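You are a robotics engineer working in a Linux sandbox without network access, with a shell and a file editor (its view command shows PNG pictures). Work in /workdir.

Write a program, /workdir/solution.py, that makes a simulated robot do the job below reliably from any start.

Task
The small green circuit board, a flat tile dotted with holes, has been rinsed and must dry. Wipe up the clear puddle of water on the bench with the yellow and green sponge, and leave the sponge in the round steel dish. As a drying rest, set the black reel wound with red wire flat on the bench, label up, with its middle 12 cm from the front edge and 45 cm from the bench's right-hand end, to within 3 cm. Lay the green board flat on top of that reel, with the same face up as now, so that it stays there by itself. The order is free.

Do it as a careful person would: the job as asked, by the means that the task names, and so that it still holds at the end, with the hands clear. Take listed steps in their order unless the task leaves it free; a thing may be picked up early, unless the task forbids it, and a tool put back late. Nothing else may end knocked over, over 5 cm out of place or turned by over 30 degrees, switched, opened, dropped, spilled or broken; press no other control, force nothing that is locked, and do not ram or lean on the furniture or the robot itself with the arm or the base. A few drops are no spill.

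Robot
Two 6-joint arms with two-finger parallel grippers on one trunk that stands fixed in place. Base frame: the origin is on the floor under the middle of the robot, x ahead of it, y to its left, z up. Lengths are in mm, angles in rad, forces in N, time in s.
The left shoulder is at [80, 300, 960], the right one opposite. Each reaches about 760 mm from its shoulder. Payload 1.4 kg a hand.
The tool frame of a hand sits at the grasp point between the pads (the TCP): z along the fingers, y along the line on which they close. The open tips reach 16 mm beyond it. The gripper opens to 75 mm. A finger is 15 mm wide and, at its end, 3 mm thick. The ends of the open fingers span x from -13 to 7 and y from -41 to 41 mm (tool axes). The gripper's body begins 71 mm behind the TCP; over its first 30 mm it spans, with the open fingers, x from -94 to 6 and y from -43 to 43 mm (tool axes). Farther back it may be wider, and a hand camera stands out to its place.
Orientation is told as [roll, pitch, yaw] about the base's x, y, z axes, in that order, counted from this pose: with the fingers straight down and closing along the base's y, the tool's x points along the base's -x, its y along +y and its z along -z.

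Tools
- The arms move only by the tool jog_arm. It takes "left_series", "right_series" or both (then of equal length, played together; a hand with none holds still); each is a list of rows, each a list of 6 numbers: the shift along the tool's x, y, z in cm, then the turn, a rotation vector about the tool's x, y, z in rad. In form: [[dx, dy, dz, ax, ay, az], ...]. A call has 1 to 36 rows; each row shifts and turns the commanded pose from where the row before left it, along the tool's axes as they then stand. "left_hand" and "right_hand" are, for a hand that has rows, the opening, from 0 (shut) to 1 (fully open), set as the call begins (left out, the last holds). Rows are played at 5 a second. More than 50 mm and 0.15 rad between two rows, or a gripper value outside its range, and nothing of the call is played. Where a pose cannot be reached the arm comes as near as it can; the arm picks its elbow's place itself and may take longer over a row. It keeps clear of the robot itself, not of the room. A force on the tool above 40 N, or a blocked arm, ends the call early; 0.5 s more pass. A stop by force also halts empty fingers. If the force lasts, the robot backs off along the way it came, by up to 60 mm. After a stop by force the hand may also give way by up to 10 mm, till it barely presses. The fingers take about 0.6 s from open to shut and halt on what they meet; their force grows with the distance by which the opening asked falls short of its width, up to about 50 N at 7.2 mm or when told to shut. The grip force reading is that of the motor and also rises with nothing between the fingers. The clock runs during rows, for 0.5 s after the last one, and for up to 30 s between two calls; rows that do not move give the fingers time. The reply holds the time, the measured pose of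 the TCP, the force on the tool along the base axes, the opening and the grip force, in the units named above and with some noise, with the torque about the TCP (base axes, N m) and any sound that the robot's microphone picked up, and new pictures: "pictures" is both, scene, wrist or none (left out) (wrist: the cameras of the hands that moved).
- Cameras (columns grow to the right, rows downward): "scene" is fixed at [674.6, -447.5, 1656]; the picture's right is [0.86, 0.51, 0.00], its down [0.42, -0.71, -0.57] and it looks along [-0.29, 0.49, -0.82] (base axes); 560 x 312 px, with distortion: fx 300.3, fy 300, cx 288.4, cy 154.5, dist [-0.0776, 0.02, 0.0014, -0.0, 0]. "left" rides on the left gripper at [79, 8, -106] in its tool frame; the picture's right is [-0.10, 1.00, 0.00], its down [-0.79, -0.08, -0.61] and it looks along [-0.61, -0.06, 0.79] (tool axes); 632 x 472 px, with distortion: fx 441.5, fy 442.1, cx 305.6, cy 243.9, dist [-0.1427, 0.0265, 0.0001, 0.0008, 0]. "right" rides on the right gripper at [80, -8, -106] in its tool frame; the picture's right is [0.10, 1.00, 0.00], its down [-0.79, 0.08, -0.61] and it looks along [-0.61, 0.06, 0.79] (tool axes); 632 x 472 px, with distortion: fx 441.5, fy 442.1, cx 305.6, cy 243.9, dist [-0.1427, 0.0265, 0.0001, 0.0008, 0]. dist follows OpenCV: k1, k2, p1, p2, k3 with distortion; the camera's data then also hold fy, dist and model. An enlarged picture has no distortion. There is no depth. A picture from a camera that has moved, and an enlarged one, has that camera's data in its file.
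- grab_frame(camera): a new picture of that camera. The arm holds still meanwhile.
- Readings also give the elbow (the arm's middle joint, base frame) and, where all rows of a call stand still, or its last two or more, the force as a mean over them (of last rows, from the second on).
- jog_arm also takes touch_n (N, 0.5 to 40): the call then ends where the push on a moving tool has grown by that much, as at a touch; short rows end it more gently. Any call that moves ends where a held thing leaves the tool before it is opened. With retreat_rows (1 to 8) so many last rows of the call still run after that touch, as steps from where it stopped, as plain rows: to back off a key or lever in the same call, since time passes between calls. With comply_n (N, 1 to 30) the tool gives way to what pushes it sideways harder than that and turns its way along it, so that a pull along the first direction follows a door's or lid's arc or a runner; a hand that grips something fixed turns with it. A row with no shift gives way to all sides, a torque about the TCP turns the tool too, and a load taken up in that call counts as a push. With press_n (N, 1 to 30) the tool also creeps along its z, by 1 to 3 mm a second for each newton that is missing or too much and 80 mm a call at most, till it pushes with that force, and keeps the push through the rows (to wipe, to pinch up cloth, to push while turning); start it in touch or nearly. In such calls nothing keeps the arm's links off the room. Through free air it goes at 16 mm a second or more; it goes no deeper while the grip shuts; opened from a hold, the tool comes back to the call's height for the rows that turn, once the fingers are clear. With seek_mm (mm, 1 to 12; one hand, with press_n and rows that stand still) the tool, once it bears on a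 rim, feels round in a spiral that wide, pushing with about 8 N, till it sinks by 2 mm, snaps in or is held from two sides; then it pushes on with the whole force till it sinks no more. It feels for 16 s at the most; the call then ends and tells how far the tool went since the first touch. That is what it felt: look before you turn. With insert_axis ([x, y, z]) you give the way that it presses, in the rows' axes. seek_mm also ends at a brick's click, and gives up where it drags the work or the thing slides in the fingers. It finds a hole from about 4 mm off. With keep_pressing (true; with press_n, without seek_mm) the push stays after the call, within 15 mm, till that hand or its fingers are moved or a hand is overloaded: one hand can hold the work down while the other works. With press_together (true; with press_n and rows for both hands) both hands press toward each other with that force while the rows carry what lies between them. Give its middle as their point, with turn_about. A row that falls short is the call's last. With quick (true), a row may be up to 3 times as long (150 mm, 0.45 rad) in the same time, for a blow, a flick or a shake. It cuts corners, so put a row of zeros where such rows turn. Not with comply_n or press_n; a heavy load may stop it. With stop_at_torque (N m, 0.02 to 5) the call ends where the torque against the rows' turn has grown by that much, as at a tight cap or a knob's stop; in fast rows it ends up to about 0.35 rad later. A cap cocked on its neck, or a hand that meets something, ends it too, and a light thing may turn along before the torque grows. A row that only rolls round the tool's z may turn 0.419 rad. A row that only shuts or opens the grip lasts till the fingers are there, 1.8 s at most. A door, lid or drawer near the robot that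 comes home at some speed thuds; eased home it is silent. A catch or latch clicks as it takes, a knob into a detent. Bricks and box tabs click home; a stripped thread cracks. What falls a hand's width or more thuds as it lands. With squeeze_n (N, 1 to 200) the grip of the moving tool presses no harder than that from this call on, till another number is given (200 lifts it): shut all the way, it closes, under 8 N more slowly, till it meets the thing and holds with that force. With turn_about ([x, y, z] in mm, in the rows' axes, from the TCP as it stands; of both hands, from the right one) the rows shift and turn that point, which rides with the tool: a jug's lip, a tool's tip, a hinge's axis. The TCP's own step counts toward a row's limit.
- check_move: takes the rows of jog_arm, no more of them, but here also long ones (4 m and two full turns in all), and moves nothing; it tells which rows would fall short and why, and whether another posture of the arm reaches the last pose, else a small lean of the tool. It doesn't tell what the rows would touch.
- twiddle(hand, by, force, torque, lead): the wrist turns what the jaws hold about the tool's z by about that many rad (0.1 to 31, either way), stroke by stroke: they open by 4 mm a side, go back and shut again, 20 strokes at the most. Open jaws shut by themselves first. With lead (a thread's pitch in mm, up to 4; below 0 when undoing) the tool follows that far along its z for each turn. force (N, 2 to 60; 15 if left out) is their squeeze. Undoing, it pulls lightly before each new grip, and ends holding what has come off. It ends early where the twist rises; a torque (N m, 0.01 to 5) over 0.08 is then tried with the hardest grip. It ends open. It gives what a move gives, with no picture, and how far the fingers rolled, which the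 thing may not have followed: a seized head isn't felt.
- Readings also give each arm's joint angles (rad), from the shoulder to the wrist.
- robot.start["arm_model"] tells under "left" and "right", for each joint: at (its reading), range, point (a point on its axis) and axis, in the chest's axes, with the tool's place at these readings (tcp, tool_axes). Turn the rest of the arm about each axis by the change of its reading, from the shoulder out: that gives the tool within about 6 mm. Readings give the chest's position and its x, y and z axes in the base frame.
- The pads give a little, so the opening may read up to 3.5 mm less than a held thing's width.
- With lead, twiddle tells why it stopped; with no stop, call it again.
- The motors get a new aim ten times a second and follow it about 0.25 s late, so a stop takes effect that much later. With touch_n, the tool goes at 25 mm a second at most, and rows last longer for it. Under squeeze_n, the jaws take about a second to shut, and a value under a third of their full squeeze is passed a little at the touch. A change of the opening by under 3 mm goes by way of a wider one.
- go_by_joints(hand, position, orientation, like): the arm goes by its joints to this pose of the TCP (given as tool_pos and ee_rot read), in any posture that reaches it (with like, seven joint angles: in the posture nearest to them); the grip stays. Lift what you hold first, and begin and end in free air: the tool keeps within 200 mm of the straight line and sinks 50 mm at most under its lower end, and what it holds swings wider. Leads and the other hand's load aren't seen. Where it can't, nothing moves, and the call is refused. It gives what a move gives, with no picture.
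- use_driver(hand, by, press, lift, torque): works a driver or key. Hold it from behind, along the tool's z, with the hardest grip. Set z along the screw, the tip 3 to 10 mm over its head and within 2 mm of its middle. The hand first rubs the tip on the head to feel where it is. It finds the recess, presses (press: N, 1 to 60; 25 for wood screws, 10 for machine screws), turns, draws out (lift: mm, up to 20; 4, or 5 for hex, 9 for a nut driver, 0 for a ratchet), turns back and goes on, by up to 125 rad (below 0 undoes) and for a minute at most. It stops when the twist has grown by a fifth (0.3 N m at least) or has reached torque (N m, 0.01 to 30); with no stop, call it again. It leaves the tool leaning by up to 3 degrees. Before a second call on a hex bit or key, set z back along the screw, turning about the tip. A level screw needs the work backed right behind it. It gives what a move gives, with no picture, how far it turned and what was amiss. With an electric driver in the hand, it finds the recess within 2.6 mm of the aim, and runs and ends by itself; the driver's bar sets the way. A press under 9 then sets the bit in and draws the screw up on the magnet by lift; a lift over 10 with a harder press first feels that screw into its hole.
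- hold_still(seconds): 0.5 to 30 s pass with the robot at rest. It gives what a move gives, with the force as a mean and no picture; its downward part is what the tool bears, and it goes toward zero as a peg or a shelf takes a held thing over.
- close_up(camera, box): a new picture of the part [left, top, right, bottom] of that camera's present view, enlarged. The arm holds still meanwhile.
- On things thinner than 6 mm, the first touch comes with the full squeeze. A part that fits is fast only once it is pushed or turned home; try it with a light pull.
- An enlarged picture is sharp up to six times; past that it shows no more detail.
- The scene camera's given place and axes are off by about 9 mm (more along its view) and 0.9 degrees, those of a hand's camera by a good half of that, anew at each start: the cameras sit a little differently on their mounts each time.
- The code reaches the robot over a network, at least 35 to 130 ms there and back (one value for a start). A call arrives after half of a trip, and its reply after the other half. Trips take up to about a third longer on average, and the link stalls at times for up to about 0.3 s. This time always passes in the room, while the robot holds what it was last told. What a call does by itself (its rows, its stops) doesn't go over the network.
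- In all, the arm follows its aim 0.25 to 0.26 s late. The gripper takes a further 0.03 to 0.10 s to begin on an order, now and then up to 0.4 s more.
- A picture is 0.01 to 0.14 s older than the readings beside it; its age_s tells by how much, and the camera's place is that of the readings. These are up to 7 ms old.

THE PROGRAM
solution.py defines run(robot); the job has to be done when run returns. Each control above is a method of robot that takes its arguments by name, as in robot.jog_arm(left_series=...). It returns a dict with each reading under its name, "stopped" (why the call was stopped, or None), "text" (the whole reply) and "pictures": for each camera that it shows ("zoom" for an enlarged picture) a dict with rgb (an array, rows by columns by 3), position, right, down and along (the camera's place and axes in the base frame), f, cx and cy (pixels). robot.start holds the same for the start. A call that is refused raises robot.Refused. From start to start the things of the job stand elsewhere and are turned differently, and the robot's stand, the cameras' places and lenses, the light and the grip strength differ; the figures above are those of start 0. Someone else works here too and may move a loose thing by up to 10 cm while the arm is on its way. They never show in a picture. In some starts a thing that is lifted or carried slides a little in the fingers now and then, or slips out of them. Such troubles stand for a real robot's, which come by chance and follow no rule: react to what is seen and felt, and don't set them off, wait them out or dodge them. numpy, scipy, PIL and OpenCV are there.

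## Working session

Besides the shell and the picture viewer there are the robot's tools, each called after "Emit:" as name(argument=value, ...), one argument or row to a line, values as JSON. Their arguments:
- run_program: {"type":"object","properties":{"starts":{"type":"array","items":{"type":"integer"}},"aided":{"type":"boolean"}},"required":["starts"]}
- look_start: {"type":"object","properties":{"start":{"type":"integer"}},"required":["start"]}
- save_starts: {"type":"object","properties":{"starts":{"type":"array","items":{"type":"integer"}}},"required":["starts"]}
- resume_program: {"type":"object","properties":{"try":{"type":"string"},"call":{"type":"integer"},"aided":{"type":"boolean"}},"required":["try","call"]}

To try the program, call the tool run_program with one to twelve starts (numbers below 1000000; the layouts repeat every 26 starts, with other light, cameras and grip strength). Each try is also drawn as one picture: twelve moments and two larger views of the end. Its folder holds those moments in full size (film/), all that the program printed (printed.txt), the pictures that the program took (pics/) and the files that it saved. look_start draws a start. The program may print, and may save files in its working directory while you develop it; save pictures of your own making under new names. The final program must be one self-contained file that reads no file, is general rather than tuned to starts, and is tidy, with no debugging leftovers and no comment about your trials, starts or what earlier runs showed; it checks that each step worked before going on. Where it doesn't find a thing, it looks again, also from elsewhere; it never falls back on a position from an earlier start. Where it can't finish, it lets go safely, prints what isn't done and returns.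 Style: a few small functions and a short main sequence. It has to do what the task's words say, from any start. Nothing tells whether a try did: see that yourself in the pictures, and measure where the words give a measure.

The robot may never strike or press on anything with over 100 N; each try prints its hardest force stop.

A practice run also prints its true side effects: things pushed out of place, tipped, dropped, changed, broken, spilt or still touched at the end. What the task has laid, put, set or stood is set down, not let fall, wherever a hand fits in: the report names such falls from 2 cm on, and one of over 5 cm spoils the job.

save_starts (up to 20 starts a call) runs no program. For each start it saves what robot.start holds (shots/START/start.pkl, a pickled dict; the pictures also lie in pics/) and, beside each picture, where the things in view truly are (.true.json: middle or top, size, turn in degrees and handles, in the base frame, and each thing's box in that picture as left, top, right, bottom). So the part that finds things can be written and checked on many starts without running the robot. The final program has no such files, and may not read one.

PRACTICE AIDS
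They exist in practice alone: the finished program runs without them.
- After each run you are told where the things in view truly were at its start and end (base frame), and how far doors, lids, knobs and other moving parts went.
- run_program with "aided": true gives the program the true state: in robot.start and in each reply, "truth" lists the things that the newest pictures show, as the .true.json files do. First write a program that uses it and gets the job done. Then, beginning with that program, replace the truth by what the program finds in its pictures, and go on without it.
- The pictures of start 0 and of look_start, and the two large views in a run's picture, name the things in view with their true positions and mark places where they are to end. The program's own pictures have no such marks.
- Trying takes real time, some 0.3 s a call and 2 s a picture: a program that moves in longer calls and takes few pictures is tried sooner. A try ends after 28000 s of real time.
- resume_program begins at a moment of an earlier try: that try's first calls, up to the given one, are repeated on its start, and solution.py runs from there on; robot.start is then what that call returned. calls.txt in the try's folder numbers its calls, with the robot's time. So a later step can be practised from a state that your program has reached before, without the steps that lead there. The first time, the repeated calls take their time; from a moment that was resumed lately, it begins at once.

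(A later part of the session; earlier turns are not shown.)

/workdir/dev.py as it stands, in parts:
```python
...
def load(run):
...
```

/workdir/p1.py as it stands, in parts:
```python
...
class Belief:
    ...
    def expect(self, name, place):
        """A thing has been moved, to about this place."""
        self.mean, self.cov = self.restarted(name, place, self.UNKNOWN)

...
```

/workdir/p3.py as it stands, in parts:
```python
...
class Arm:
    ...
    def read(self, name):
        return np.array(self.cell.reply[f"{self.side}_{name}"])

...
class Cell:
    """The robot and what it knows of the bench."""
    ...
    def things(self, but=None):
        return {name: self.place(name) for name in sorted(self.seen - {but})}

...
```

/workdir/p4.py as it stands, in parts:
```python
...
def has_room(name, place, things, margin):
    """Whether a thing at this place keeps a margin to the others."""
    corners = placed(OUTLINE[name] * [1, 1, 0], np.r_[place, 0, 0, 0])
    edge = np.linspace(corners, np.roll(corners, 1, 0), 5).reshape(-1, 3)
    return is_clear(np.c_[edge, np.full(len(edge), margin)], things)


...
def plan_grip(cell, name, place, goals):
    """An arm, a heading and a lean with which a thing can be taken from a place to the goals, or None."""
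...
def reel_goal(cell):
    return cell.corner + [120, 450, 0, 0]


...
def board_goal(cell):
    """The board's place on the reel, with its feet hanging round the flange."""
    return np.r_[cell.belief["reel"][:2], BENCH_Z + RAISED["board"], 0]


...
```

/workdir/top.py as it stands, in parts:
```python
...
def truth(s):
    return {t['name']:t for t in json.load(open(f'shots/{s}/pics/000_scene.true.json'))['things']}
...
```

```bash
cd /workdir && cat p4.py
```

```text
# ---------------------------------------------------------------- planning

# The TCP's place behind a thing's middle and over its foot, the squeeze (N) and the least width in the fingers.
Grip = namedtuple("Grip", "back height force least")
GRIP = {"sponge": Grip(8, 25, 8, 25), "reel": Grip(0, 20, 15, 35), "board": Grip(2, 17.5, 15, 55)}
# Balls that hold the hand, in tool axes: x, y, z and radius. The last is the camera.
HAND = np.array([[0, 40, 8, 8], [0, -40, 8, 8], [-8, 46, -22, 14], [-8, -46, -22, 14], [84, 0, -110, 25]])
LEANS = np.array([20, 25, 30, 15, 35, 40, 10, 45, 5, 50]) * DEG


def wrapped(angle):
    """The same direction of a line, within a quarter turn of zero."""
    return (angle + np.pi / 2) % np.pi - np.pi / 2


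def grip_pose(name, place, heading, lean):
    return place[:3] + turn(UP * heading) @ [-GRIP[name].back, 0, GRIP[name].height], tool_axes(heading, lean)


def is_clear(balls, things):
    """Whether balls (x, y, z, radius) touch none of the things."""
    low = balls[:, 2] - balls[:, 3]
    return not any(((gap(name, balls, place) < balls[:, 3]) & (low < place[2] + SIZE[name][2])).any()
                   for name, place in things.items())


def hand_is_clear(pose, things):
    balls = np.c_[HAND[:, :3] @ pose[1].T + pose[0], HAND[:, 3]]
    return is_clear(balls, things) and balls[-1, 2] - balls[-1, 3] > BENCH_Z + 5


def has_room(name, place, things, margin):
    """Whether a thing at this place keeps a margin to the others."""
    corners = placed(OUTLINE[name] * [1, 1, 0], np.r_[place, 0, 0, 0])
    edge = np.linspace(corners, np.roll(corners, 1, 0), 5).reshape(-1, 3)
    return is_clear(np.c_[edge, np.full(len(edge), margin)], things)


def spots_near(cell, place, radii):
    """Places on the front part of the bench round a place, the nearest first."""
    spots = [np.r_[place[:2] + shift[:2], BENCH_Z, place[3]] for r in radii for shift in ring(r, 0, 8 if r else 1)]
    return [spot for spot in spots if 55 < spot[0] - cell.corner[0] < 225 and spot[1] - cell.corner[1] > 80]


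def headings(arm, name, place):
    """The headings from which the fingers can take a thing."""
    straight = arm.heading(place)
    if name == "reel":
        return straight + np.array([0, 25, -25, 50, -50]) * DEG
    return [straight + wrapped(place[3] + (np.pi / 2 if name == "board" else 0) - straight)]


def goal_pose(arm, name, goal, lean):
    """The pose in which the arm holds a thing at the goal; the soft sponge may be tilted to get there."""
    for more in np.array([0, 5, 10] if name == "sponge" else [0]) * DEG:
        pose = grip_pose(name, goal, arm.heading(goal), lean + more)
        if arm.reaches(backed(pose, -5, 30)):
            break
    return pose


def plan_grip(cell, name, place, goals):
    """An arm, a heading and a lean with which a thing can be taken from a place to the goals, or None."""
    things = cell.things(but=name)
    arms = [cell.right] if name == "sponge" else cell.arms
    for arm, lean in itertools.product(arms, LEANS[LEANS < 41 * DEG]):
        for heading in headings(arm, name, place):
            pose = grip_pose(name, place, heading, lean)
            if (hand_is_clear(pose, things) and arm.reaches(backed(pose, -5, 30), backed(pose, 60, 12))
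                    and all(arm.reaches(backed(goal_pose(arm, name, goal, lean), -5, 30)) for goal in goals)):
                return arm, heading, lean
    return None


def plan_nudge(cell, name, goals):
    """An arm, two poses and the new place, to slide and turn a thing to where it can be taken, or None."""
    place, things = cell.belief[name], cell.things(but=name)
    taker = cell.right if name == "sponge" else cell.left
    for spot, share in itertools.product([place] + spots_near(cell, place, (45, 90)), (1, 0.7)):
        angle = share * (taker.heading(spot) - headings(taker, name, spot)[0])
        if not plan_grip(cell, name, spot + [0, 0, 0, angle], goals):
            continue
        for angle in np.clip(angle, -np.array([50, 25]) * DEG, np.array([50, 25]) * DEG):
            way = np.linspace(place, spot + [0, 0, 0, angle], 7)
            if not all(has_room(name, stop, things, 3) for stop in way[1:]):
                continue
            for arm, lean in itertools.product((taker, cell.other(taker)), LEANS):
                first = arm.heading(way[3]) - angle / 2
                poses = [(stop[:3] + (SIZE[name][2] + 10) * UP, tool_axes(first + stop[3] - place[3], lean))
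                         for stop in way[::3]]
                if all(hand_is_clear(pose, things) and arm.reaches(backed(pose, -5, 20)) for pose in poses):
                    return arm, poses[0], poses[-1], way[-1]
    return None


# ---------------------------------------------------------------- handling

def hover(cell, arm, name, pose):
    """Look at a thing from over it; whether it is still about where it was."""
    park(cell.other(arm))
    before = cell.belief[name]
    arm.swing(backed(pose, 60, 12))
    if not cell.spot(cell.look(arm), name):
        locate(cell, name)
        return False
    return np.linalg.norm(cell.belief[name][:2] - before[:2]) < 15


def nudge(cell, name, goals):
    """Slide and turn a thing with two fingertips on its top."""
    plan = plan_nudge(cell, name, goals)
    if not plan:
        raise Trouble(f"the {name} lies where no hand can take it")
    arm, first, last, place = plan
    dbg("NUDGE", arm.side, first[0], last[0], place - cell.belief[name], np.degrees(np.arccos(-first[1][2, 2])))
    before = cell.belief[name]
    if hover(cell, arm, name, backed(first, -10)):
        first, last = (shifted(pose, (cell.belief[name] - before)[:3] * [1, 1, 0]) for pose in (first, last))
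        arm.grip(SIZE[name][1] - 24)
        arm.settle(shifted(first, 18 * UP), 3)
        arm.settle(first, 3, tries=2)
        cell.belief.expect(name, place)
        arm.line(last, step=10)
        arm.line(shifted(arm.pose(), 35 * UP))
        arm.grip(OPEN)
        locate(cell, name)


def close_in(cell, arm, name, heading, lean):
    """Lower the open fingers round a thing, after one more look from just over it; whether they got there."""
    def pose(height):
        place = cell.belief[name]
        nearest = heading + wrapped(headings(arm, name, place)[0] - heading)
        return shifted(grip_pose(name, place, heading if name == "reel" else nearest, lean), height * UP)

    over = SIZE[name][2] + 10
    arm.settle(pose(over), 2.5)
    before = cell.belief[name]
    if not cell.confirm(cell.look(arm), name) or np.linalg.norm(cell.belief[name][:2] - before[:2]) > 10:
        dbg("MOVED", name)
        return False
    arm.settle(pose(over), 1.2)
    target = pose(0)
    cell.touch(name, cell.belief[name])
    arm.settle(target, 1.5)
    dbg("AT", name, (arm.pose()[0] - target[0]) @ turn(UP * heading), arm.read("force"))
    return arm.pose()[0][2] - target[0][2] < (3 if name == "board" else 6)


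def take(cell, name, goals):
    """Pick a thing up so that it can be brought to the goals; the arm that holds it and its lean."""
    for _ in range(8):
        plan = plan_grip(cell, name, cell.belief[name], goals)
        if not plan:
            nudge(cell, name, goals)
            continue
        arm, heading, lean = plan
        dbg("PLAN", name, arm.side, round(heading / DEG), round(lean / DEG))
        pose = grip_pose(name, cell.belief[name], heading, lean)
        if hover(cell, arm, name, pose) and close_in(cell, arm, name, heading, lean):
            arm.grip(0, GRIP[name].force, load=name)
            return arm, lean
    raise Trouble(f"the {name} could not be taken")


def held_place(arm, pose):
    """About where the load is with the tool at this pose."""
    grip, heading = GRIP[arm.load], math.atan2(-pose[1][0, 1], pose[1][1, 1])
    yaw = heading + (np.pi / 2 if arm.load == "board" else 0)
    return np.r_[pose[0] + turn(UP * heading) @ [grip.back, 0, -grip.height], yaw]


def carry(cell, arm, pose):
    """Take the load to over the pose in short legs, each as low as the things near it allow."""
    things, start = cell.things(but=arm.load), arm.pose()
    legs = int(distance(start, pose) / 50) + 1

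    def stop(leg, lift):
        position, axes = between(start, pose, np.clip(leg / legs, 0, 1))
        return np.r_[position[:2], BENCH_Z + GRIP[arm.load].height + lift], axes

    def is_free(place):
        return ("dish" in things and hand_is_clear(shifted(place, -10 * UP), things)
                and has_room(arm.load, held_place(arm, place), things, 15))

    for leg in range(legs + 1):
        near = np.linspace(leg - 1, leg + 1, 7)
        lift = next((lift for lift in (24, 34, 45) if all(is_free(stop(at, lift)) for at in near)), 57)
        arm.line(stop(leg, lift))
        dbg("   leg", leg, lift, (arm.pose()[0] - stop(leg, lift)[0]).round(1))
        if leg in (0, legs):
            arm.settle(stop(leg, lift), 4, tries=2)
        cell.belief.expect(arm.load, held_place(arm, arm.pose()))


def set_down(cell, arm, pose, slack):
    """Lower the load to the pose and let go, unless it meets something more than `slack` too high."""
    name = arm.load
    arm.settle(shifted(pose, (slack + 4) * UP), 1.5)
    arm.settle(shifted(pose, -1 * UP), 1.5, tries=3)
    dbg("DOWN", name, (arm.pose()[0] - pose[0]).round(1), arm.read("force"))
    high = arm.pose()[0][2] - pose[0][2]
    if high > 4:
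        arm.line(shifted(arm.pose(), 2 * high * UP))  # takes back the push of the last two tries
    if high > slack:
        raise Trouble(f"the {name} does not come down")
    cell.belief.expect(name, held_place(arm, pose))
    arm.grip(OPEN)
    arm.line(backed(arm.pose(), 25, 15), step=8)


def lay_aside(cell, arm):
    """Lay the load on a free part of the bench, well away from the reel's goal; failing that, where it is."""
    lean, things = math.acos(-arm.pose()[1][2, 2]), cell.things(but=arm.load)
    here = held_place(arm, arm.pose())
    near = reel_goal(cell) + [30, 100, 0, 0] if arm is cell.left and cell.water is None else here
    for spot in spots_near(cell, near, (0, 30, 60, 90, 120, 150)):
        pose = grip_pose(arm.load, spot, arm.heading(spot), lean)
        if (np.linalg.norm((spot - reel_goal(cell))[:2]) > 90 and has_room(arm.load, held_place(arm, pose), things, 25)
                and hand_is_clear(pose, things) and arm.reaches(pose)):
            carry(cell, arm, pose)
            return set_down(cell, arm, pose, 20)
    return set_down(cell, arm, shifted(arm.pose(), (BENCH_Z - here[2]) * UP), 50)


def recover(cell):
    """After trouble: lay down what is still held and open the hands."""
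    for arm in cell.arms:
        with suppress(Trouble, cell.robot.Refused):
            if arm.load and arm.read("gripper_width") >= GRIP[arm.load].least:
                lay_aside(cell, arm)
        if arm.load:
            cell.belief.expect(arm.load, on_bench(held_place(arm, arm.pose())))
        with suppress(Trouble, cell.robot.Refused):
            if arm.load or arm.read("gripper_width") < OPEN - 2:
                arm.grip(OPEN)


# ---------------------------------------------------------------- the job

def reel_goal(cell):
    return cell.corner + [120, 450, 0, 0]


def wipe(cell, arm, lean):
    """Rub the sponge to and fro over the puddle until the other hand's camera shows it dry."""
    water = cell.water
    for _ in range(3):
        middle = (water.min(0) + water.max(0)) / 2
        pose = goal_pose(arm, "sponge", middle, lean)
        across = pose[1][:, 1]
        for start in (shifted(pose, 25 * across), shifted(pose, -25 * across)):
            carry(cell, arm, start)
            arm.settle(shifted(start, 2 * UP), 3, tries=2)
            strokes = [shifted(pose, (pose[0] - start[0]) * k) for k in (2, -2, 2, -2, 0)]
            arm.line(*strokes, press_n=2, insert_axis=(pose[1].T @ -UP).tolist())
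            dbg("WIPED", (arm.pose()[0] - pose[0]).round(1), arm.read("force"), arm.read("gripper_width"))
        carry(cell, arm, goal_pose(arm, "sponge", middle + 180 * unit(cell.dish[:3] - middle), lean))
        view = face(cell, cell.other(arm), middle)
        view.hide(placed(slab(120, 90, 8, 0, 50), np.r_[held_place(arm, arm.pose()), 0, 0, 0]))
        park(cell.other(arm))
        rest = find_water(view, np.maximum(middle[:2] - 80, cell.corner[:2] + 10), middle[:2] + 80, cell.things("sponge"), 60)
        if not rest and not shows_film(view, cell.water):
            cell.water = None
            return
        water = np.vstack(rest) if rest else cell.water
    raise Trouble("the bench is still wet")


def stow(cell, arm, lean):
    """Lay the sponge in the dish, after a look from over it that the dish is still there."""
    pose = goal_pose(arm, "sponge", cell.dish, lean)
    carry(cell, arm, pose)
    view = cell.look(arm)
    view.hide(placed(slab(104, 76, 8, -3, 36), np.r_[held_place(arm, arm.pose()), 0, 0, 0]))
    score, dish = find_dish(view, cell.dish[:2] - 18, cell.dish[:2] + 18, least=0.25)
    if score < 0.5:
        cell.seen.remove("dish")
        raise Trouble("the dish is not where it was")
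    set_down(cell, arm, shifted(pose, (dish - cell.dish)[:3] + 9 * UP), 14)


def clean_up(cell):
    goals = [cell.dish] + ([] if cell.water is None else [cell.water.mean(0)])
    arm, lean = take(cell, "sponge", goals)
    if cell.water is not None:
        wipe(cell, arm, lean)
    stow(cell, arm, lean)


def is_clean(cell):
    if "dish" not in cell.seen:
        locate(cell, "dish")
    view = locate(cell, "sponge")
    if gap("dish", cell.belief["sponge"], cell.dish) > 0:
        return False
    if not cell.spot(view, "dish"):
        locate(cell, "dish")
    offset = (cell.belief["sponge"] - cell.dish)[:3]
    dbg("IN DISH", offset)
    return cell.water is None and np.linalg.norm(offset[:2]) < 22 and offset[2] < 24


def leans_on_reel(cell):
    board, reel = cell.belief["board"], cell.belief["reel"]
    return is_raised(board) and gap("reel", board, reel) > -3 and gap("board", reel, board) < 31


def draw_reel_away(cell):
    """Slide the reel from under the board that leans on it, so that the board lies flat."""
    board = cell.belief["board"]
    spot = max(spots_near(cell, cell.belief["reel"], [55]), key=lambda spot: gap("board", spot, board), default=None)
    if spot is None:
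        raise Trouble("there is no room beside the reel")
    arm = take(cell, "reel", [spot])[0]
    dbg("DRAW", spot - cell.belief["reel"])
    pose = shifted(arm.pose(), (spot - cell.belief["reel"])[:3])
    arm.line(shifted(pose, 5 * UP), step=10)
    cell.belief.expect("board", on_bench(board))
    set_down(cell, arm, pose, 14)


def clear_board_away(cell):
    locate(cell, "board")
    if leans_on_reel(cell):
        draw_reel_away(cell)
    else:
        lay_aside(cell, take(cell, "board", [])[0])


def set_reel(cell):
    goal, board = reel_goal(cell), cell.belief["board"]
    if gap("board", cell.belief["reel"], board) < 31 or gap("board", goal, board) < 45:
        return clear_board_away(cell)
    arm, lean = take(cell, "reel", [goal])
    pose = goal_pose(arm, "reel", goal, lean)
    carry(cell, arm, pose)
    set_down(cell, arm, pose, 14)


def is_reel_set(cell):
    locate(cell, "reel")
    dbg("REEL OFF", cell.belief["reel"] - reel_goal(cell))
    return np.linalg.norm((cell.belief["reel"] - reel_goal(cell))[:2]) < (22 if "board" in cell.loose else 16)


def board_goal(cell):
    """The board's place on the reel, with its feet hanging round the flange."""
    return np.r_[cell.belief["reel"][:2], BENCH_Z + RAISED["board"], 0]


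def lay_board(cell):
    if leans_on_reel(cell):
        return draw_reel_away(cell)
    arm, lean = take(cell, "board", [board_goal(cell)])
    carry(cell, arm, goal_pose(arm, "board", board_goal(cell), lean))
    view = cell.look(arm)
    if not cell.confirm(view, "board"):
        raise Trouble("the board does not sit well in the fingers")
    level = turn([*-cell.belief["seen"][4:6], 0])
    if not cell.confirm(view, "reel"):
        raise Trouble("the reel is not where it was")
    position, axes = arm.pose()
    set_down(cell, arm, (board_goal(cell)[:3] + level @ (position - cell.belief["board"][:3]), level @ axes), 6)


def is_board_laid(cell):
    """Whether the board lies on the reel's middle; the wire's end on the flange tilts it a little."""
    locate(cell, "board")
    tilt = np.linalg.norm(cell.belief["seen"][4:6])
    offset = (cell.belief["board"] - board_goal(cell))[:3]
    dbg("ON REEL", offset, tilt / DEG)
    return np.linalg.norm(offset[:2]) < 10 and abs(offset[2]) < 7 and tilt < 8 * DEG


STEPS = {"wiping up and leaving the sponge in the dish": (is_clean, clean_up),
         "setting the reel in its place": (is_reel_set, set_reel),
         "laying the board on the reel": (is_board_laid, lay_board)}


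def attempt(cell, action, *arguments):
    """What the action gives, or None after trouble."""
    try:
        return action(cell, *arguments)
    except (Trouble, cell.robot.Refused) as trouble:
        print("Trouble:", trouble); dbg("TROUBLE", trouble)
        recover(cell)
        return None


def work(cell, tries):
    """Check the steps in turn and do the first that is not done and has tries left; else the steps not done."""
    undone = []
    for step, (is_done, do) in STEPS.items():
        if attempt(cell, is_done):
            continue
        if tries[step]:
            tries[step] -= 1
            attempt(cell, do)
            return None
        undone.append(step)
    return undone


def withdraw(cell):
    for arm in cell.arms:
        park(arm)


def run(robot):
    cell, undone = Cell(robot), list(STEPS)
    if any(attempt(cell, survey, shift) for shift in ((0, 0), (-50, 40), (60, -40))):
        tries, undone = dict.fromkeys(STEPS, 7), None
        while undone is None:
            undone = work(cell, tries)
    attempt(cell, withdraw)
    for step in undone:
        print("Not done:", step)
```

```bash
cd /workdir && cat rec.py mk.sh dev.py t8.py top.py summ.py ed.py show.sh pv.py; ls; ls runs | tail -15
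```

```text
class _Rec:
    def __init__(s, robot):
        s._r = robot; s.start = robot.start; s.Refused = robot.Refused; s.log = [('start', {}, s._strip(robot.start))]
    def _strip(s, r):
        r = dict(r); r['pictures'] = {c: {k: v for k, v in p.items() if k != 'rgb'} for c, p in r.get('pictures', {}).items()}
        return r
    def __getattr__(s, name):
        def call(**k):
            r = getattr(s._r, name)(**k); s.log.append((name, k, s._strip(r))); return r
        return call


_run = run
def run(robot):
    import pickle, builtins
    np.set_printoptions(linewidth=200, suppress=True)
    rec = _Rec(robot); out = open('dbg.txt', 'w')
    builtins.dbg = lambda *a: print(len(rec.log) - 1, *a, file=out, flush=True)
    try: _run(rec)
    finally: pickle.dump(rec.log, open('log.pkl', 'wb'))
cd /workdir; cat p1.py p2.py p3.py p4.py rec.py > solution.py; python -c "import solution"
import pickle, glob, builtins, numpy as np, cv2, os
from mont import mont
np.set_printoptions(linewidth=200,suppress=True)
builtins.dbg=lambda *a: None
def load(run):
    L=pickle.load(open(f'runs/{run}/log.pkl','rb'))
    nums=sorted({f.split('/')[-1].split('_')[0] for f in glob.glob(f'runs/{run}/pics/*.png')},key=int)
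    it=iter(nums)
    for name,k,r in L:
        if r['pictures']:
            n=next(it)
            for c,p in r['pictures'].items():
                p['file']=f'runs/{run}/pics/{n}_{c}.png'; p['rgb']=cv2.imread(p['file'])[...,::-1].copy()
    return L
def src(*parts):
    g={}; exec(compile(''.join(open(p).read() for p in parts),'solution.py','exec'),g); return type('M',(),{k:(staticmethod(v) if callable(v) else v) for k,v in g.items() if not k.startswith('__')})
def views(M,L):
    B=M.Belief(); ch={h:M.Chain(L[0][2],h) for h in ('left','right')}; V=[]; last=L[0][2]
    for i,(name,k,r) in enumerate(L):
        if 'left_tool_pos' in r: last=r
        for c,p in r['pictures'].items():
            cam=k['camera'] if c=='zoom' else c
            v=M.View(p,cam,last,B,ch.get(cam)); v.i=i; v.zoom=c=='zoom'; v.file=p['file']; V.append(v)
    return B,V

class Fake:
    class Refused(Exception): pass
    def __init__(s, start): s.start=start
def cell_views(M,L,count=None):
    """a Cell and the program's views, in order"""
    cell=M.Cell(Fake(L[0][2])); V=[]; last=L[0][2]
    for i,(name,k,r) in enumerate(L):
        if name!='grab_frame': last=r; continue
        side=k['camera']; arm=getattr(cell,side)
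        v=M.View(r['pictures'][side],side,last,cell.belief,arm.chain); v.i=i; v.file=r['pictures'][side]['file']; V.append(v)
        if count and len(V)>=count: break
    return cell,V
def true_things(start):
    from top import truth
    T=truth(start%26); 
    return {k:np.array(T[n]['centre']) for k,n in dict(board='green practice board',reel='red wire reel',sponge='sponge',dish='steel parts dish').items()}
from dev import *
import time,json
from top import truth
M=src('p1.py','p2.py','p3.py','p4.py'); D=M.DEG
for s in range(26):
    st=pickle.load(open(f'shots/{s}/start.pkl','rb'))
    R=type('R',(),{'start':st}); cell=M.Cell(R); T=truth(s)
    b=T['green practice board']['centre']; fx,ry=b[0]-220,b[1]-510
    c=np.array(T['sponge']['corners'])[:,:2]; e=[c[1]-c[0],c[2]-c[1]]; e.sort(key=lambda v:-np.linalg.norm(v))
    cell.belief.expect('sponge',[*T['sponge']['centre'][:2],860,np.arctan2(e[0][1],e[0][0])]); cell.belief.expect('board',[*b[:2],860,np.pi/2]); cell.belief.expect('reel',[fx+180,ry+630,860,0])
    cell.dish=np.r_[T['steel parts dish']['centre'][:2],860.,0]; cell.seen={'sponge','board','reel','dish'}; cell.corner=np.array([fx,ry,860,0])
    goals=[cell.dish,np.array([fx+80,ry+540,860])]; t=time.time(); o=[]
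    f=lambda p:p and (p[0].side[0],round(p[1]/D),round(p[2]/D))
    for k in range(4):
        p=M.plan_grip(cell,'sponge',cell.belief['sponge'],goals)
        if p: break
        n=M.plan_nudge(cell,'sponge',goals)
        if not n: o.append('STUCK'); break
        o.append((n[0].side[0],((n[3]-cell.belief['sponge'])*[1,1,1,1/D]).round().tolist(),round(np.arccos(-n[1][1][2,2])/D))); cell.belief.expect('sponge',n[3])
    o.append(f(p)); 
    if p: o.append([round(np.arccos(-M.goal_pose(p[0],'sponge',g,p[2])[1][2,2])/D) for g in goals])
    cell.belief.expect('sponge',cell.dish); g=M.reel_goal(cell)
    o.append(f(M.plan_grip(cell,'reel',cell.belief['reel'],[g]))); cell.belief.expect('reel',g)
    o.append(f(M.plan_grip(cell,'board',cell.belief['board'],[M.board_goal(cell)])))
    print(s,*o,round(time.time()-t,1))
from base import *
import json
from mont import mont
def truth(s):
    return {t['name']:t for t in json.load(open(f'shots/{s}/pics/000_scene.true.json'))['things']}
def topview(c,x0,x1,y0,y1,z=860,res=2):
    xs=np.arange(x1,x0,-res); ys=np.arange(y1,y0,-res)
    X,Y=np.meshgrid(xs,ys,indexing='ij')
    uv=c.proj(np.c_[X.ravel(),Y.ravel(),np.full(X.size,z)]).reshape(*X.shape,2).astype(np.float32)
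    return cv2.remap(c.rgb,uv[...,0],uv[...,1],cv2.INTER_CUBIC)
if __name__=='__main__':
    ims=[]
    for s in range(26):
        d=pickle.load(open(f'shots/{s}/start.pkl','rb')); T=truth(s)
        b=T['green practice board']['centre']; fx,ry=b[0]-220,b[1]-510
        im=topview(Cam(d['pictures']['scene']),fx-40,fx+400,ry-40,ry+720,res=2)[...,::-1].copy()
        cv2.circle(im,((720-450)//2,(400-120)//2),15,(0,0,255),1)
        cv2.line(im,(0,200),(360,200),(255,0,0),1);cv2.line(im,(360,0),(360,200),(255,0,0),1)
        ims.append(im)
        c=np.array(T['sponge']['corners'])[:,:2]; e=[c[1]-c[0],c[2]-c[1]]; e.sort(key=lambda v:-np.linalg.norm(v))
        print(s,(fx,ry),T['sponge']['centre'][:2],round((np.degrees(np.arctan2(e[0][1],e[0][0]))+90)%180-90),end=' | ')
    mont(ims,5,1,'v/a.png')
import sys,glob,re
for run in sorted(sum((glob.glob('runs/'+a+'*') for a in sys.argv[1:]),[])):
    out=[]; legs=[]
    for l in open(run+'/dbg.txt'):
        w=l.replace('[',' ').replace(']',' ').split()
        if len(w)<2: continue
        f=lambda a:','.join('%.0f'%float(x) for x in a)
        if w[1]=='AT': out.append('@%s(%s)'%(w[2][0],f(w[3:6])))
        elif w[1]=='DOWN': out.append('v%s(%s)'%(w[2][0],f(w[5:6])))
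        elif w[1]=='grip' and w[2]=='0': out.append('g%.0f'%float(w[3]))
        elif w[1]=='WIPED': out.append('w%.0f'%float(w[-1]))
        elif w[1]=='NUDGE': out.append('NUDGE')
        elif w[1]=='MOVED': out.append('MOVED@'+w[0])
        elif w[1]=='REACH': out.append('REACH@'+w[0])
        elif w[1]=='TROUBLE': out.append('!%s:%s!'%(w[0],' '.join(w[2:9])))
        elif w[1]=='film': out.append('f%s'%w[5])
        elif w[1]=='leg' and w[2]!='0': legs.append(float(w[6]))
        elif w[1:3]==['ON','REEL'] and float(w[5])>-15: out.append('ON(%s|%.1f)'%(f(w[3:6]),float(w[6])))
    print(run[5:],' '.join(out),'sag%.0f'%min(legs or [0]))
def sub(f, a, b):
    s=open(f).read(); assert s.count(a)==1, (f, a, s.count(a)); open(f,'w').write(s.replace(a,b))
def fn(f, start, end, new):
    s=open(f).read(); assert s.count(start)==1,(start,s.count(start)); a=s.index(start); b=s.index(end,a+1) if end else len(s)
    open(f,'w').write(s[:a]+new+s[b:])
# usage: show.sh run pattern before after
grep -E -B${3:-12} -A${4:-3} "$2" runs/$1/dbg.txt | cut -c1-150
from dev import *
import sys
L=load(sys.argv[1]); a,b=int(sys.argv[2]),int(sys.argv[3]); F=[(i,p['file']) for i,(n,k,r) in enumerate(L) for c,p in r['pictures'].items() if a<=i<=b and (len(sys.argv)<5 or c==sys.argv[4])]
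mont([f for i,f in F],4,0.5,'v/a.png',labels=[i for i,f in F])
an1.py
an2.py
an3.py
an4.py
an5.py
base.py
cal.pkl
dev.py
drop.py
e1.py
ed.py
exp1.py
exp2.py
feas.py
greys.pkl
kin.py
mk.sh
mkd.sh
mont.py
o1
o2
p1.py
p2.py
p3.py
p4.py
pics
pv.py
rec.py
runs
series.pkl
shots
show.sh
solution.py
start0
summ.py
t1.py
t10.py
t11.py
t12.py
t13.py
t14.py
t15.py
t2.py
t3.py
t4.py
t5.py
t6.py
t7.py
t8.py
t9.py
tips.py
top.py
v
015_start122
015_start123
015_start124
016_start130
016_start131
016_start133
016_start135
016_start141
016_start147
017_start131
017_start132
017_start141
017_start147
017_start159
017_start168
```

```bash
cd /workdir && cat > mkf.py <<'EOF'
import re
src=''.join(open(f'p{i}.py').read() for i in (1,2,3,4))
out=[]
for l in src.split('\n'):
    if re.match(r'\s*dbg\(',l) or re.match(r'\s*if .*: dbg\(',l): continue
    out.append(re.sub(r'; dbg\(.*\)$','',l))
s='\n'.join(out)
assert 'dbg' not in s
open('final.py','w').write(s)
compile(s,'final.py','exec')
for i,l in enumerate(out):
    if len(l)>120: print('long',i+1,len(l))
print(len(out),'lines')
EOF
python mkf.py; python -m pyflakes final.py 2>&1 | head; cat > t16.py <<'EOF'
from dev import *
import sys,itertools
from top import truth
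M=src('p1.py','p2.py','p3.py','p4.py'); D=M.DEG
def mk(s):
    st=pickle.load(open(f'shots/{s}/start.pkl','rb'))
    R=type('R',(),{'start':st}); cell=M.Cell(R); T=truth(s)
    b=T['green practice board']['centre']; fx,ry=b[0]-220,b[1]-510
    cell.dish=np.r_[T['steel parts dish']['centre'][:2],860.,0]; cell.seen={'sponge','board','reel','dish'}; cell.corner=np.array([fx,ry,860,0])
    cell.belief.expect('sponge',cell.dish); cell.belief.expect('board',[*b[:2],860,np.pi/2]); cell.belief.expect('reel',[fx+180,ry+630,860,0])
    return cell
if __name__=='__main__':
    seen=set()
    for s in range(26):
        cell=mk(s); key=tuple(np.round(cell.corner[:2]))
        print(s,key,cell.dish[:2], cell.left.chain.points[0], cell.left.chain.tcp)
EOF
python t16.py
```

```text
long 1039 126
1192 lines
python3.13: No module named pyflakes
0 (np.float64(300.0), np.float64(-420.0)) [ 446. -239.] [ 60.1 299.9 919.2] [397.8 299.9 885.7]
1 (np.float64(350.0), np.float64(-420.0)) [ 581. -211.] [ 60.  299.9 919.1] [398.  300.5 886.2]
2 (np.float64(400.0), np.float64(-370.0)) [ 460. -112.] [ 59.9 300.2 919.2] [396.5 302.5 886.8]
3 (np.float64(350.0), np.float64(-370.0)) [ 480. -194.] [ 60.1 300.1 919.3] [398.4 302.1 884.8]
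4 (np.float64(350.0), np.float64(-420.0)) [ 508. -225.] [ 59.9 300.1 919.1] [399.1 300.5 886.5]
5 (np.float64(300.0), np.float64(-420.0)) [ 377. -190.] [ 60.1 300.2 919.1] [396.7 302.4 886. ]
6 (np.float64(300.0), np.float64(-420.0)) [ 432. -254.] [ 60.1 300.1 919.1] [396.6 300.1 886.7]
7 (np.float64(300.0), np.float64(-420.0)) [ 416. -234.] [ 60.  300.1 919.2] [397.5 298.6 884.7]
8 (np.float64(350.0), np.float64(-420.0)) [ 540. -239.] [ 60.2 299.9 919.1] [398.9 300.4 884.2]
9 (np.float64(300.0), np.float64(-420.0)) [ 448. -247.] [ 60.1 300.  919.2] [399.1 298.9 885.8]
10 (np.float64(300.0), np.float64(-420.0)) [ 468. -251.] [ 59.9 299.8 919. ] [396.9 299.5 885.3]
11 (np.float64(350.0), np.float64(-470.0)) [ 486. -291.] [ 59.9 300.1 919.2] [398.8 299.3 884.9]
12 (np.float64(350.0), np.float64(-470.0)) [ 406. -290.] [ 60.  300.  919.2] [393.2 298.1 890.8]
13 (np.float64(350.0), np.float64(-420.0)) [ 487. -239.] [ 60.1 299.8 919.1] [396.5 300.4 885.9]
14 (np.float64(350.0), np.float64(-420.0)) [ 460. -247.] [ 60.  300.1 918.9] [394.8 300.3 889.3]
15 (np.float64(350.0), np.float64(-370.0)) [ 444. -181.] [ 60.1 300.1 919.2] [396.8 298.1 885.1]
16 (np.float64(350.0), np.float64(-420.0)) [ 474. -187.] [ 60.  300.  919.1] [398.1 300.8 884.8]
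17 (np.float64(300.0), np.float64(-420.0)) [ 390. -176.] [ 60.  300.  919.2] [397.  297.6 885.8]
18 (np.float64(350.0), np.float64(-470.0)) [ 517. -248.] [ 60.  300.  919.2] [398.5 299.6 886.3]
19 (np.float64(350.0), np.float64(-420.0)) [ 445. -221.] [ 59.9 300.  919.1] [396.7 300.6 886.2]
20 (np.float64(350.0), np.float64(-420.0)) [ 514. -257.] [ 60.  299.9 919.1] [398.9 298.1 886.3]
21 (np.float64(300.0), np.float64(-420.0)) [ 484. -234.] [ 60.  300.2 919.2] [398.2 300.5 886. ]
22 (np.float64(400.0), np.float64(-370.0)) [ 515. -171.] [ 60.  300.  919.1] [397.8 301.8 886.5]
23 (np.float64(350.0), np.float64(-370.0)) [ 423. -196.] [ 59.9 300.  919.1] [397.7 302.7 885.4]
24 (np.float64(350.0), np.float64(-370.0)) [ 418. -127.] [ 60.  300.1 919.1] [396.8 300.2 886.2]
25 (np.float64(350.0), np.float64(-370.0)) [ 500. -174.] [ 60.1 300.  919.1] [399.2 298.5 886. ]
```

```bash
cd /workdir && grep -E "PLAN|TROUBLE|MOVED|SURVEY|spot board|NUDGE" runs/017_start132/dbg.txt | cut -c1-200 | head -40; ls runs/017_start132; python - <<'EOF'
import pickle,numpy as np
st=pickle.load(open('shots/2/start.pkl','rb'))
import pprint; pprint.pprint(st['arm_model']['left'])
EOF
```

```text
20 spot board None
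20 spot board [618.89 112.7  860.26   1.5   -0.    -0.     0.  ]
20 spot board [626.49 130.1  860.26   1.56  -0.    -0.     0.01]
20 spot board None
20 spot board None
20 spot board None
20 spot board None
20 spot board [625.51 141.39 860.36   1.56   0.    -0.     0.  ]
25 SURVEY [ 402.31855424 -377.64359794  860.            0.        ] {'board': array([625.50825064, 141.39143156, 860.36084361,   1.56059183]), 'dish': array([ 463.75, -113.75,  860.  ,    0.  ]), 'ree
28 NUDGE right [614.42235324 -51.10986927 901.99253866] [ 614.42235324 -141.10986927  902.        ] [  0.         -90.           0.00746134  -0.82996398] 40.00000000010717
41 PLAN sponge right 36 35
99 PLAN reel left -4 25
137 spot board [625.7  141.99 860.26   1.56  -0.    -0.     0.  ]
137 PLAN board left -1 35
139 spot board [629.62  87.01 860.04   1.59  -0.    -0.     0.  ]
139 NUDGE left [629.61747126  87.00690307 876.6370028 ] [629.61747126  87.00690307 876.6370028 ] [ 0.         0.         0.        -0.2652027] 40.000000000072596
141 spot board [632.89  60.17 860.17   1.59  -0.    -0.     0.  ]
141 TROUBLE the board lies where no hand can take it
150 spot board [634.24  60.12 860.2    1.59  -0.    -0.     0.  ]
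150 TROUBLE the board lies where no hand can take it
158 spot board [634.73  60.07 860.19   1.59  -0.    -0.     0.  ]
158 TROUBLE the board lies where no hand can take it
166 spot board [635.18  60.25 860.19   1.6   -0.    -0.     0.  ]
166 TROUBLE the board lies where no hand can take it
174 spot board [634.75  60.07 860.12   1.6   -0.    -0.     0.  ]
174 TROUBLE the board lies where no hand can take it
182 spot board [635.08  60.34 860.17   1.6   -0.    -0.     0.  ]
182 TROUBLE the board lies where no hand can take it
190 spot board [635.04  60.45 860.13   1.6   -0.    -0.     0.  ]
190 TROUBLE the board lies where no hand can take it
198 spot board [635.14  60.58 860.17   1.6   -0.    -0.     0.  ]
calls.txt
dbg.txt
film
film.png
log.pkl
pics
printed.txt
solution.py
{'at': [-0.00401, 0.46426, 0.0, 1.62403, 1.05418, 1.57499, -0.00489],
 'axis': [[0.0, 0.0, -1.0],
          [-0.004, 1.0, 0.0],
          [0.0, 0.0, 0.0],
          [-0.004, 1.0, 0.0],
          [-0.004, 1.0, 0.0],
          [1.0, 0.004, -0.0009],
          [0.0009, -0.0042, 1.0]],
 'point': [[60.0, 300.0, -40.9],
           [80.0, 300.1, 0.0],
           [80.0, 300.1, 0.0],
           [198.2, 300.5, 236.0],
           [440.8, 301.5, 167.0],
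           [480.3, 301.7, 92.9],
           [440.7, 301.7, 57.7]],
 'range': [[-2.58309, 3.01942],
           [-1.53589, 2.05949],
           [0.0, 0.0],
           [0.03491, 3.05433],
           [-1.53589, 1.53589],
           [0.03491, 3.10669],
           [-2.05949, 2.05949]],
 'slides': [False, False, False, False, False, False, False],
 'tcp': [396.6, 302.3, -73.3],
 'tool_axes': [[-1.0, 0.0009, 0.0009],
               [0.0009, 1.0, 0.0042],
               [-0.0009, 0.0042, -1.0]]}
```

```bash
cd /workdir && cat > t17.py <<'EOF'
from t16 import *
from multiprocessing import Pool
def row(a):
    s,name,dx=a
    cell=mk(s); g=M.reel_goal(cell); out=''
    if name=='board': cell.belief.expect('reel',g)
    p0=cell.belief[name].copy()
    for dy in range(100,-101,-20):
        if np.hypot(dx,dy)>101: out+='    '; continue
        p=p0+[dx,dy,0,0]; cell.belief.expect(name,p)
        if not M.has_room(name,p,cell.things(name),2): out+='  # '; continue
        pl=M.plan_grip(cell,name,p,[g if name=='reel' else M.board_goal(cell)])
        out+=' %s%02d'%(pl[0].side[0],round(pl[2]/D)) if pl else ' ---'
    return out
if __name__=='__main__':
  with Pool(os.cpu_count()) as P:
    for s in (0,1,3,11,2):
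        print('corner',mk(s).corner[:2])
        dxs=range(100,-101,-20)
        A=P.map(row,[(s,'board',dx) for dx in dxs]); B=P.map(row,[(s,'reel',dx) for dx in dxs])
        for dx,a,b in zip(dxs,A,B): print('%4d'%dx,a,' | ',b)
EOF
nproc; time python t17.py
```

```text
2
corner [ 300. -420.]
 100                      l35                      |                       l20                    
  80          l30 l30 l30 l35 l35 l35 ---          |           l20 l20 l20 l20 l20 l20  #         
  60      l20 l25 l25 l25 l30 l30 l35 l35 ---      |       l20 l20 l20 l20 l20 l20 l20  #   #     
  40      l20 l20 l20 l20 l25 l25 l30 l30 l35      |       l20 l20 l20 l20 l20 l20 l20  #   #     
  20      l20 l20 l20 l20 l20 l20 l25 l25 l30      |       l20 l20 l20 l20 l20 l20 l20  #   #     
   0  l20 l20 l20 l20 l20 l20 l20 l20 l25 l25 l30  |   l20 l20 l20 l20 l20 l20 l20 l20  #   #   # 
 -20      l20 l20 l20 l20 l20 l20 l20 l20 l20      |       l20 l20 l20 l20 l20 l20 l20 l20 l20    
 -40      l20 l20 l20 l20 l20 l20 l20 l20 l20      |       l20 l20 l20 l20 l20 l20 l20 l20 l20    
 -60      l20 l20 l20 l20  #   #   #   #   #       |       l20 l20 l20 l20 l20 l20 l20 l20 l20    
 -80          l20 l20 ---  #   #   #   #           |           l20 l20 l20 l20 l20 l20 l20        
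-100                       #                       |                       l20                    
corner [ 350. -420.]
 100                      ---                      |                       l30                    
  80          l40 l40 l40 --- --- --- ---          |           l25 l25 l25 l25 l30 l30  #         
  60      l35 l35 l35 l40 l40 --- --- --- ---      |       l20 l20 l20 l20 l25 l25 l25  #   #     
  40      l30 l30 l30 l35 l35 l35 --- --- ---      |       l20 l20 l20 l20 l20 l20 l20  #   #     
  20      l25 l25 l25 l30 l30 l35 l35 --- ---      |       l20 l20 l20 l20 l20 l20 l20  #   #     
   0  l20 l20 l20 l25 l25 l25 l30 l30 l35 l35 l40  |   l20 l20 l20 l20 l20 l20 l20 l20  #   #   # 
 -20      l20 l20 l20 l20 l20 l25 l25 l30 l30      |       l20 l20 l20 l20 l20 l20 l20 l20 l20    
 -40      l20 l20 l20 l20 l20 l20 l20 l25 l30      |       l20 l20 l20 l20 l20 l20 l20 l20 l20    
 -60      l20 l20 l20 l20  #   #   #   #   #       |       l20 l20 l20 l20 l20 l20 l20 l20 l20    
 -80          l20 l20 ---  #   #   #   #           |           l20 l20 l20 l20 l20 l20 l20        
-100                       #                       |                       l20                    
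corner [ 350. -370.]
 100                      ---                      |                       l30                    
  80          l35 l35 l40 l40 l40 --- ---          |           l25 l25 l25 l25 l25 l25  #         
  60      l30 l30 l35 l35 l35 l35 --- --- ---      |       l20 l20 l20 l20 l20 l20 l25  #   #     
  40      l25 l25 l30 l30 l30 l30 l35 l35 ---      |       l20 l20 l20 l20 l20 l20 l20  #   #     
  20      l20 l25 l25 l25 l25 l30 l30 l30 l35      |       l20 l20 l20 l20 l20 l20 l20  #   #     
   0  l20 l20 l20 l20 l20 l20 l25 l25 l25 l30 l30  |   l20 l20 l20 l20 l20 l20 l20 l20  #   #   # 
 -20      l20 l20 l20 l20 l20 l20 l20 l25 l25      |       l20 l20 l20 l20 l20 l20 l20 l20 l20    
 -40      l20 l20 l20 l20 l20 l20 l20 l20 l20      |       l20 l20 l20 l20 l20 l20 l20 l20 l20    
 -60      l20 l20 l20 l20  #   #   #   #   #       |       l20 l20 l20 l20 l20 l20 l20 l20 l20    
 -80          l20 l20 ---  #   #   #   #           |           l20 l20 l20 l20 l20 l20 l20        
-100                       #                       |                       l20                    
corner [ 350. -470.]
 100                      ---                      |                       l35                    
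  80          --- --- --- --- --- --- ---          |           l25 l30 l30 l30 l30 l35  #         
  60      l35 l40 l40 --- --- --- --- --- ---      |       l20 l20 l25 l25 l25 l25 l30  #   #     
  40      l30 l35 l35 l40 l40 --- --- --- ---      |       l20 l20 l20 l20 l20 l20 l25  #   #     
  20      l30 l30 l30 l35 l35 --- --- --- r35      |       l20 l20 l20 l20 l20 l20 l20  #   #     
   0  l20 l25 l25 l25 l30 l30 l35 --- r35 r30 r30  |   l20 l20 l20 l20 l20 l20 l20 l20  #   #   # 
 -20      l20 l20 l25 l25 l30 l30 l35 l35 l40      |       l20 l20 l20 l20 l20 l20 l20 l20 l20    
 -40      l20 l20 l20 l20 l25 l25 l30 l35 l35      |       l20 l20 l20 l20 l20 l20 l20 l20 l20    
 -60      l20 l20 l20 l20  #   #   #   #   #       |       l20 l20 l20 l20 l20 l20 l20 l20 l20    
 -80          l20 l20 ---  #   #   #   #           |           l20 l20 l20 l20 l20 l20 l20        
-100                       #                       |                       l20                    
corner [ 400. -370.]
 100                      ---                      |                       l40                    
  80          --- --- --- --- --- --- ---          |           l35 l35 l35 l35 l40 l40  #         
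  60      l40 --- --- --- --- --- --- --- ---      |       l35 l35 l30 l35 l35 l35 l35  #   #     
  40      l40 l40 l40 l40 l40 --- --- --- ---      |       l30 l30 l30 l30 l30 l30 l30  #   #     
  20      l35 l35 l35 l35 l40 --- --- --- ---      |       l25 l25 l25 l25 l25 l25 l25  #   #     
   0  l30 l30 l30 l30 l30 l35 l35 l35 --- --- ---  |   l20 l20 l20 l20 l20 l20 l20 l20  #   #   # 
 -20      l25 l25 l25 l25 l30 l30 l30 l35 l35      |       l20 l20 l20 l20 l20 l20 l20 l20 l20    
 -40      l20 l20 l20 l25 l25 l25 l30 l30 l30      |       l20 l20 l20 l20 l20 l20 l20 l20 l20    
 -60      l20 l20 l20 l20  #   #   #   #   #       |       l20 l20 l20 l20 l20 l20 l20 l20 l20    
 -80          l20 l20 ---  #   #   #   #           |           l20 l20 l20 l20 l20 l20 l20        
-100                       #                       |                       l20                    
real	0m18.099s
user	0m33.465s
sys	0m0.807s
```

```bash
cd /workdir && cat > t18.py <<'EOF'
import glob,re,numpy as np
n=0
for run in sorted(glob.glob('runs/0*')):
    try: lines=open(run+'/dbg.txt').read().split('\n')
    except: continue
    if not any('SURVEY' in l for l in lines): continue
    n+=1
    last={}; on=False; touched=set(); first={}; out={}
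    for l in lines:
        w=l.replace('[',' ').replace(']',' ').split()
        if len(w)<2: continue
        if w[1]=='SURVEY': on=True; first=dict(last)
        if w[1] in('AT','NUDGE'): touched.add(w[2] if w[1]=='AT' else 'sponge')
        if w[1]=='spot' and w[3]!='None':
            p=np.array(list(map(float,w[3:7]))); last[w[2]]=p
            if on and w[2] not in touched and w[2] in first and np.linalg.norm(p[:2]-first[w[2]][:2])>20: out[w[2]]=((p-first[w[2]])*[1,1,0,57.3]).round()[[0,1,3]]
    if out: print(run,out)
print(n)
EOF
python t18.py
```

```text
runs/010_start52 {'reel': array([-22.,  53.,   0.])}
runs/011_start53 {'reel': array([-9., 20.,  0.]), 'board': array([-10.,  27.,   1.])}
runs/011_start55 {'board': array([-27.,  75.,  -6.])}
runs/011_start60 {'board': array([ -2., -43.,   1.])}
runs/011_start61 {'reel': array([46., 71.,  0.])}
runs/011_start63 {'reel': array([-90.,  -1.,   0.])}
runs/012_start60 {'reel': array([-26., -19.,   0.])}
runs/012_start65 {'reel': array([  9., -26.,   0.])}
runs/012_start69 {'reel': array([45., 63.,  0.])}
runs/013_start100 {'reel': array([-10.,  18.,   0.])}
runs/013_start76 {'board': array([-79.,  44.,  -2.])}
runs/014_start105 {'reel': array([ -2., -21.,   0.])}
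runs/015_start116 {'board': array([  4., -72.,   0.])}
runs/015_start118 {'board': array([-16., -71.,  -2.])}
runs/015_start121 {'reel': array([-56.,  67.,   0.])}
runs/016_start131 {'reel': array([44., 88.,  0.])}
runs/017_start132 {'board': array([ 10., -81.,   2.])}
runs/017_start159 {'reel': array([64., 70.,  0.])}
64
```

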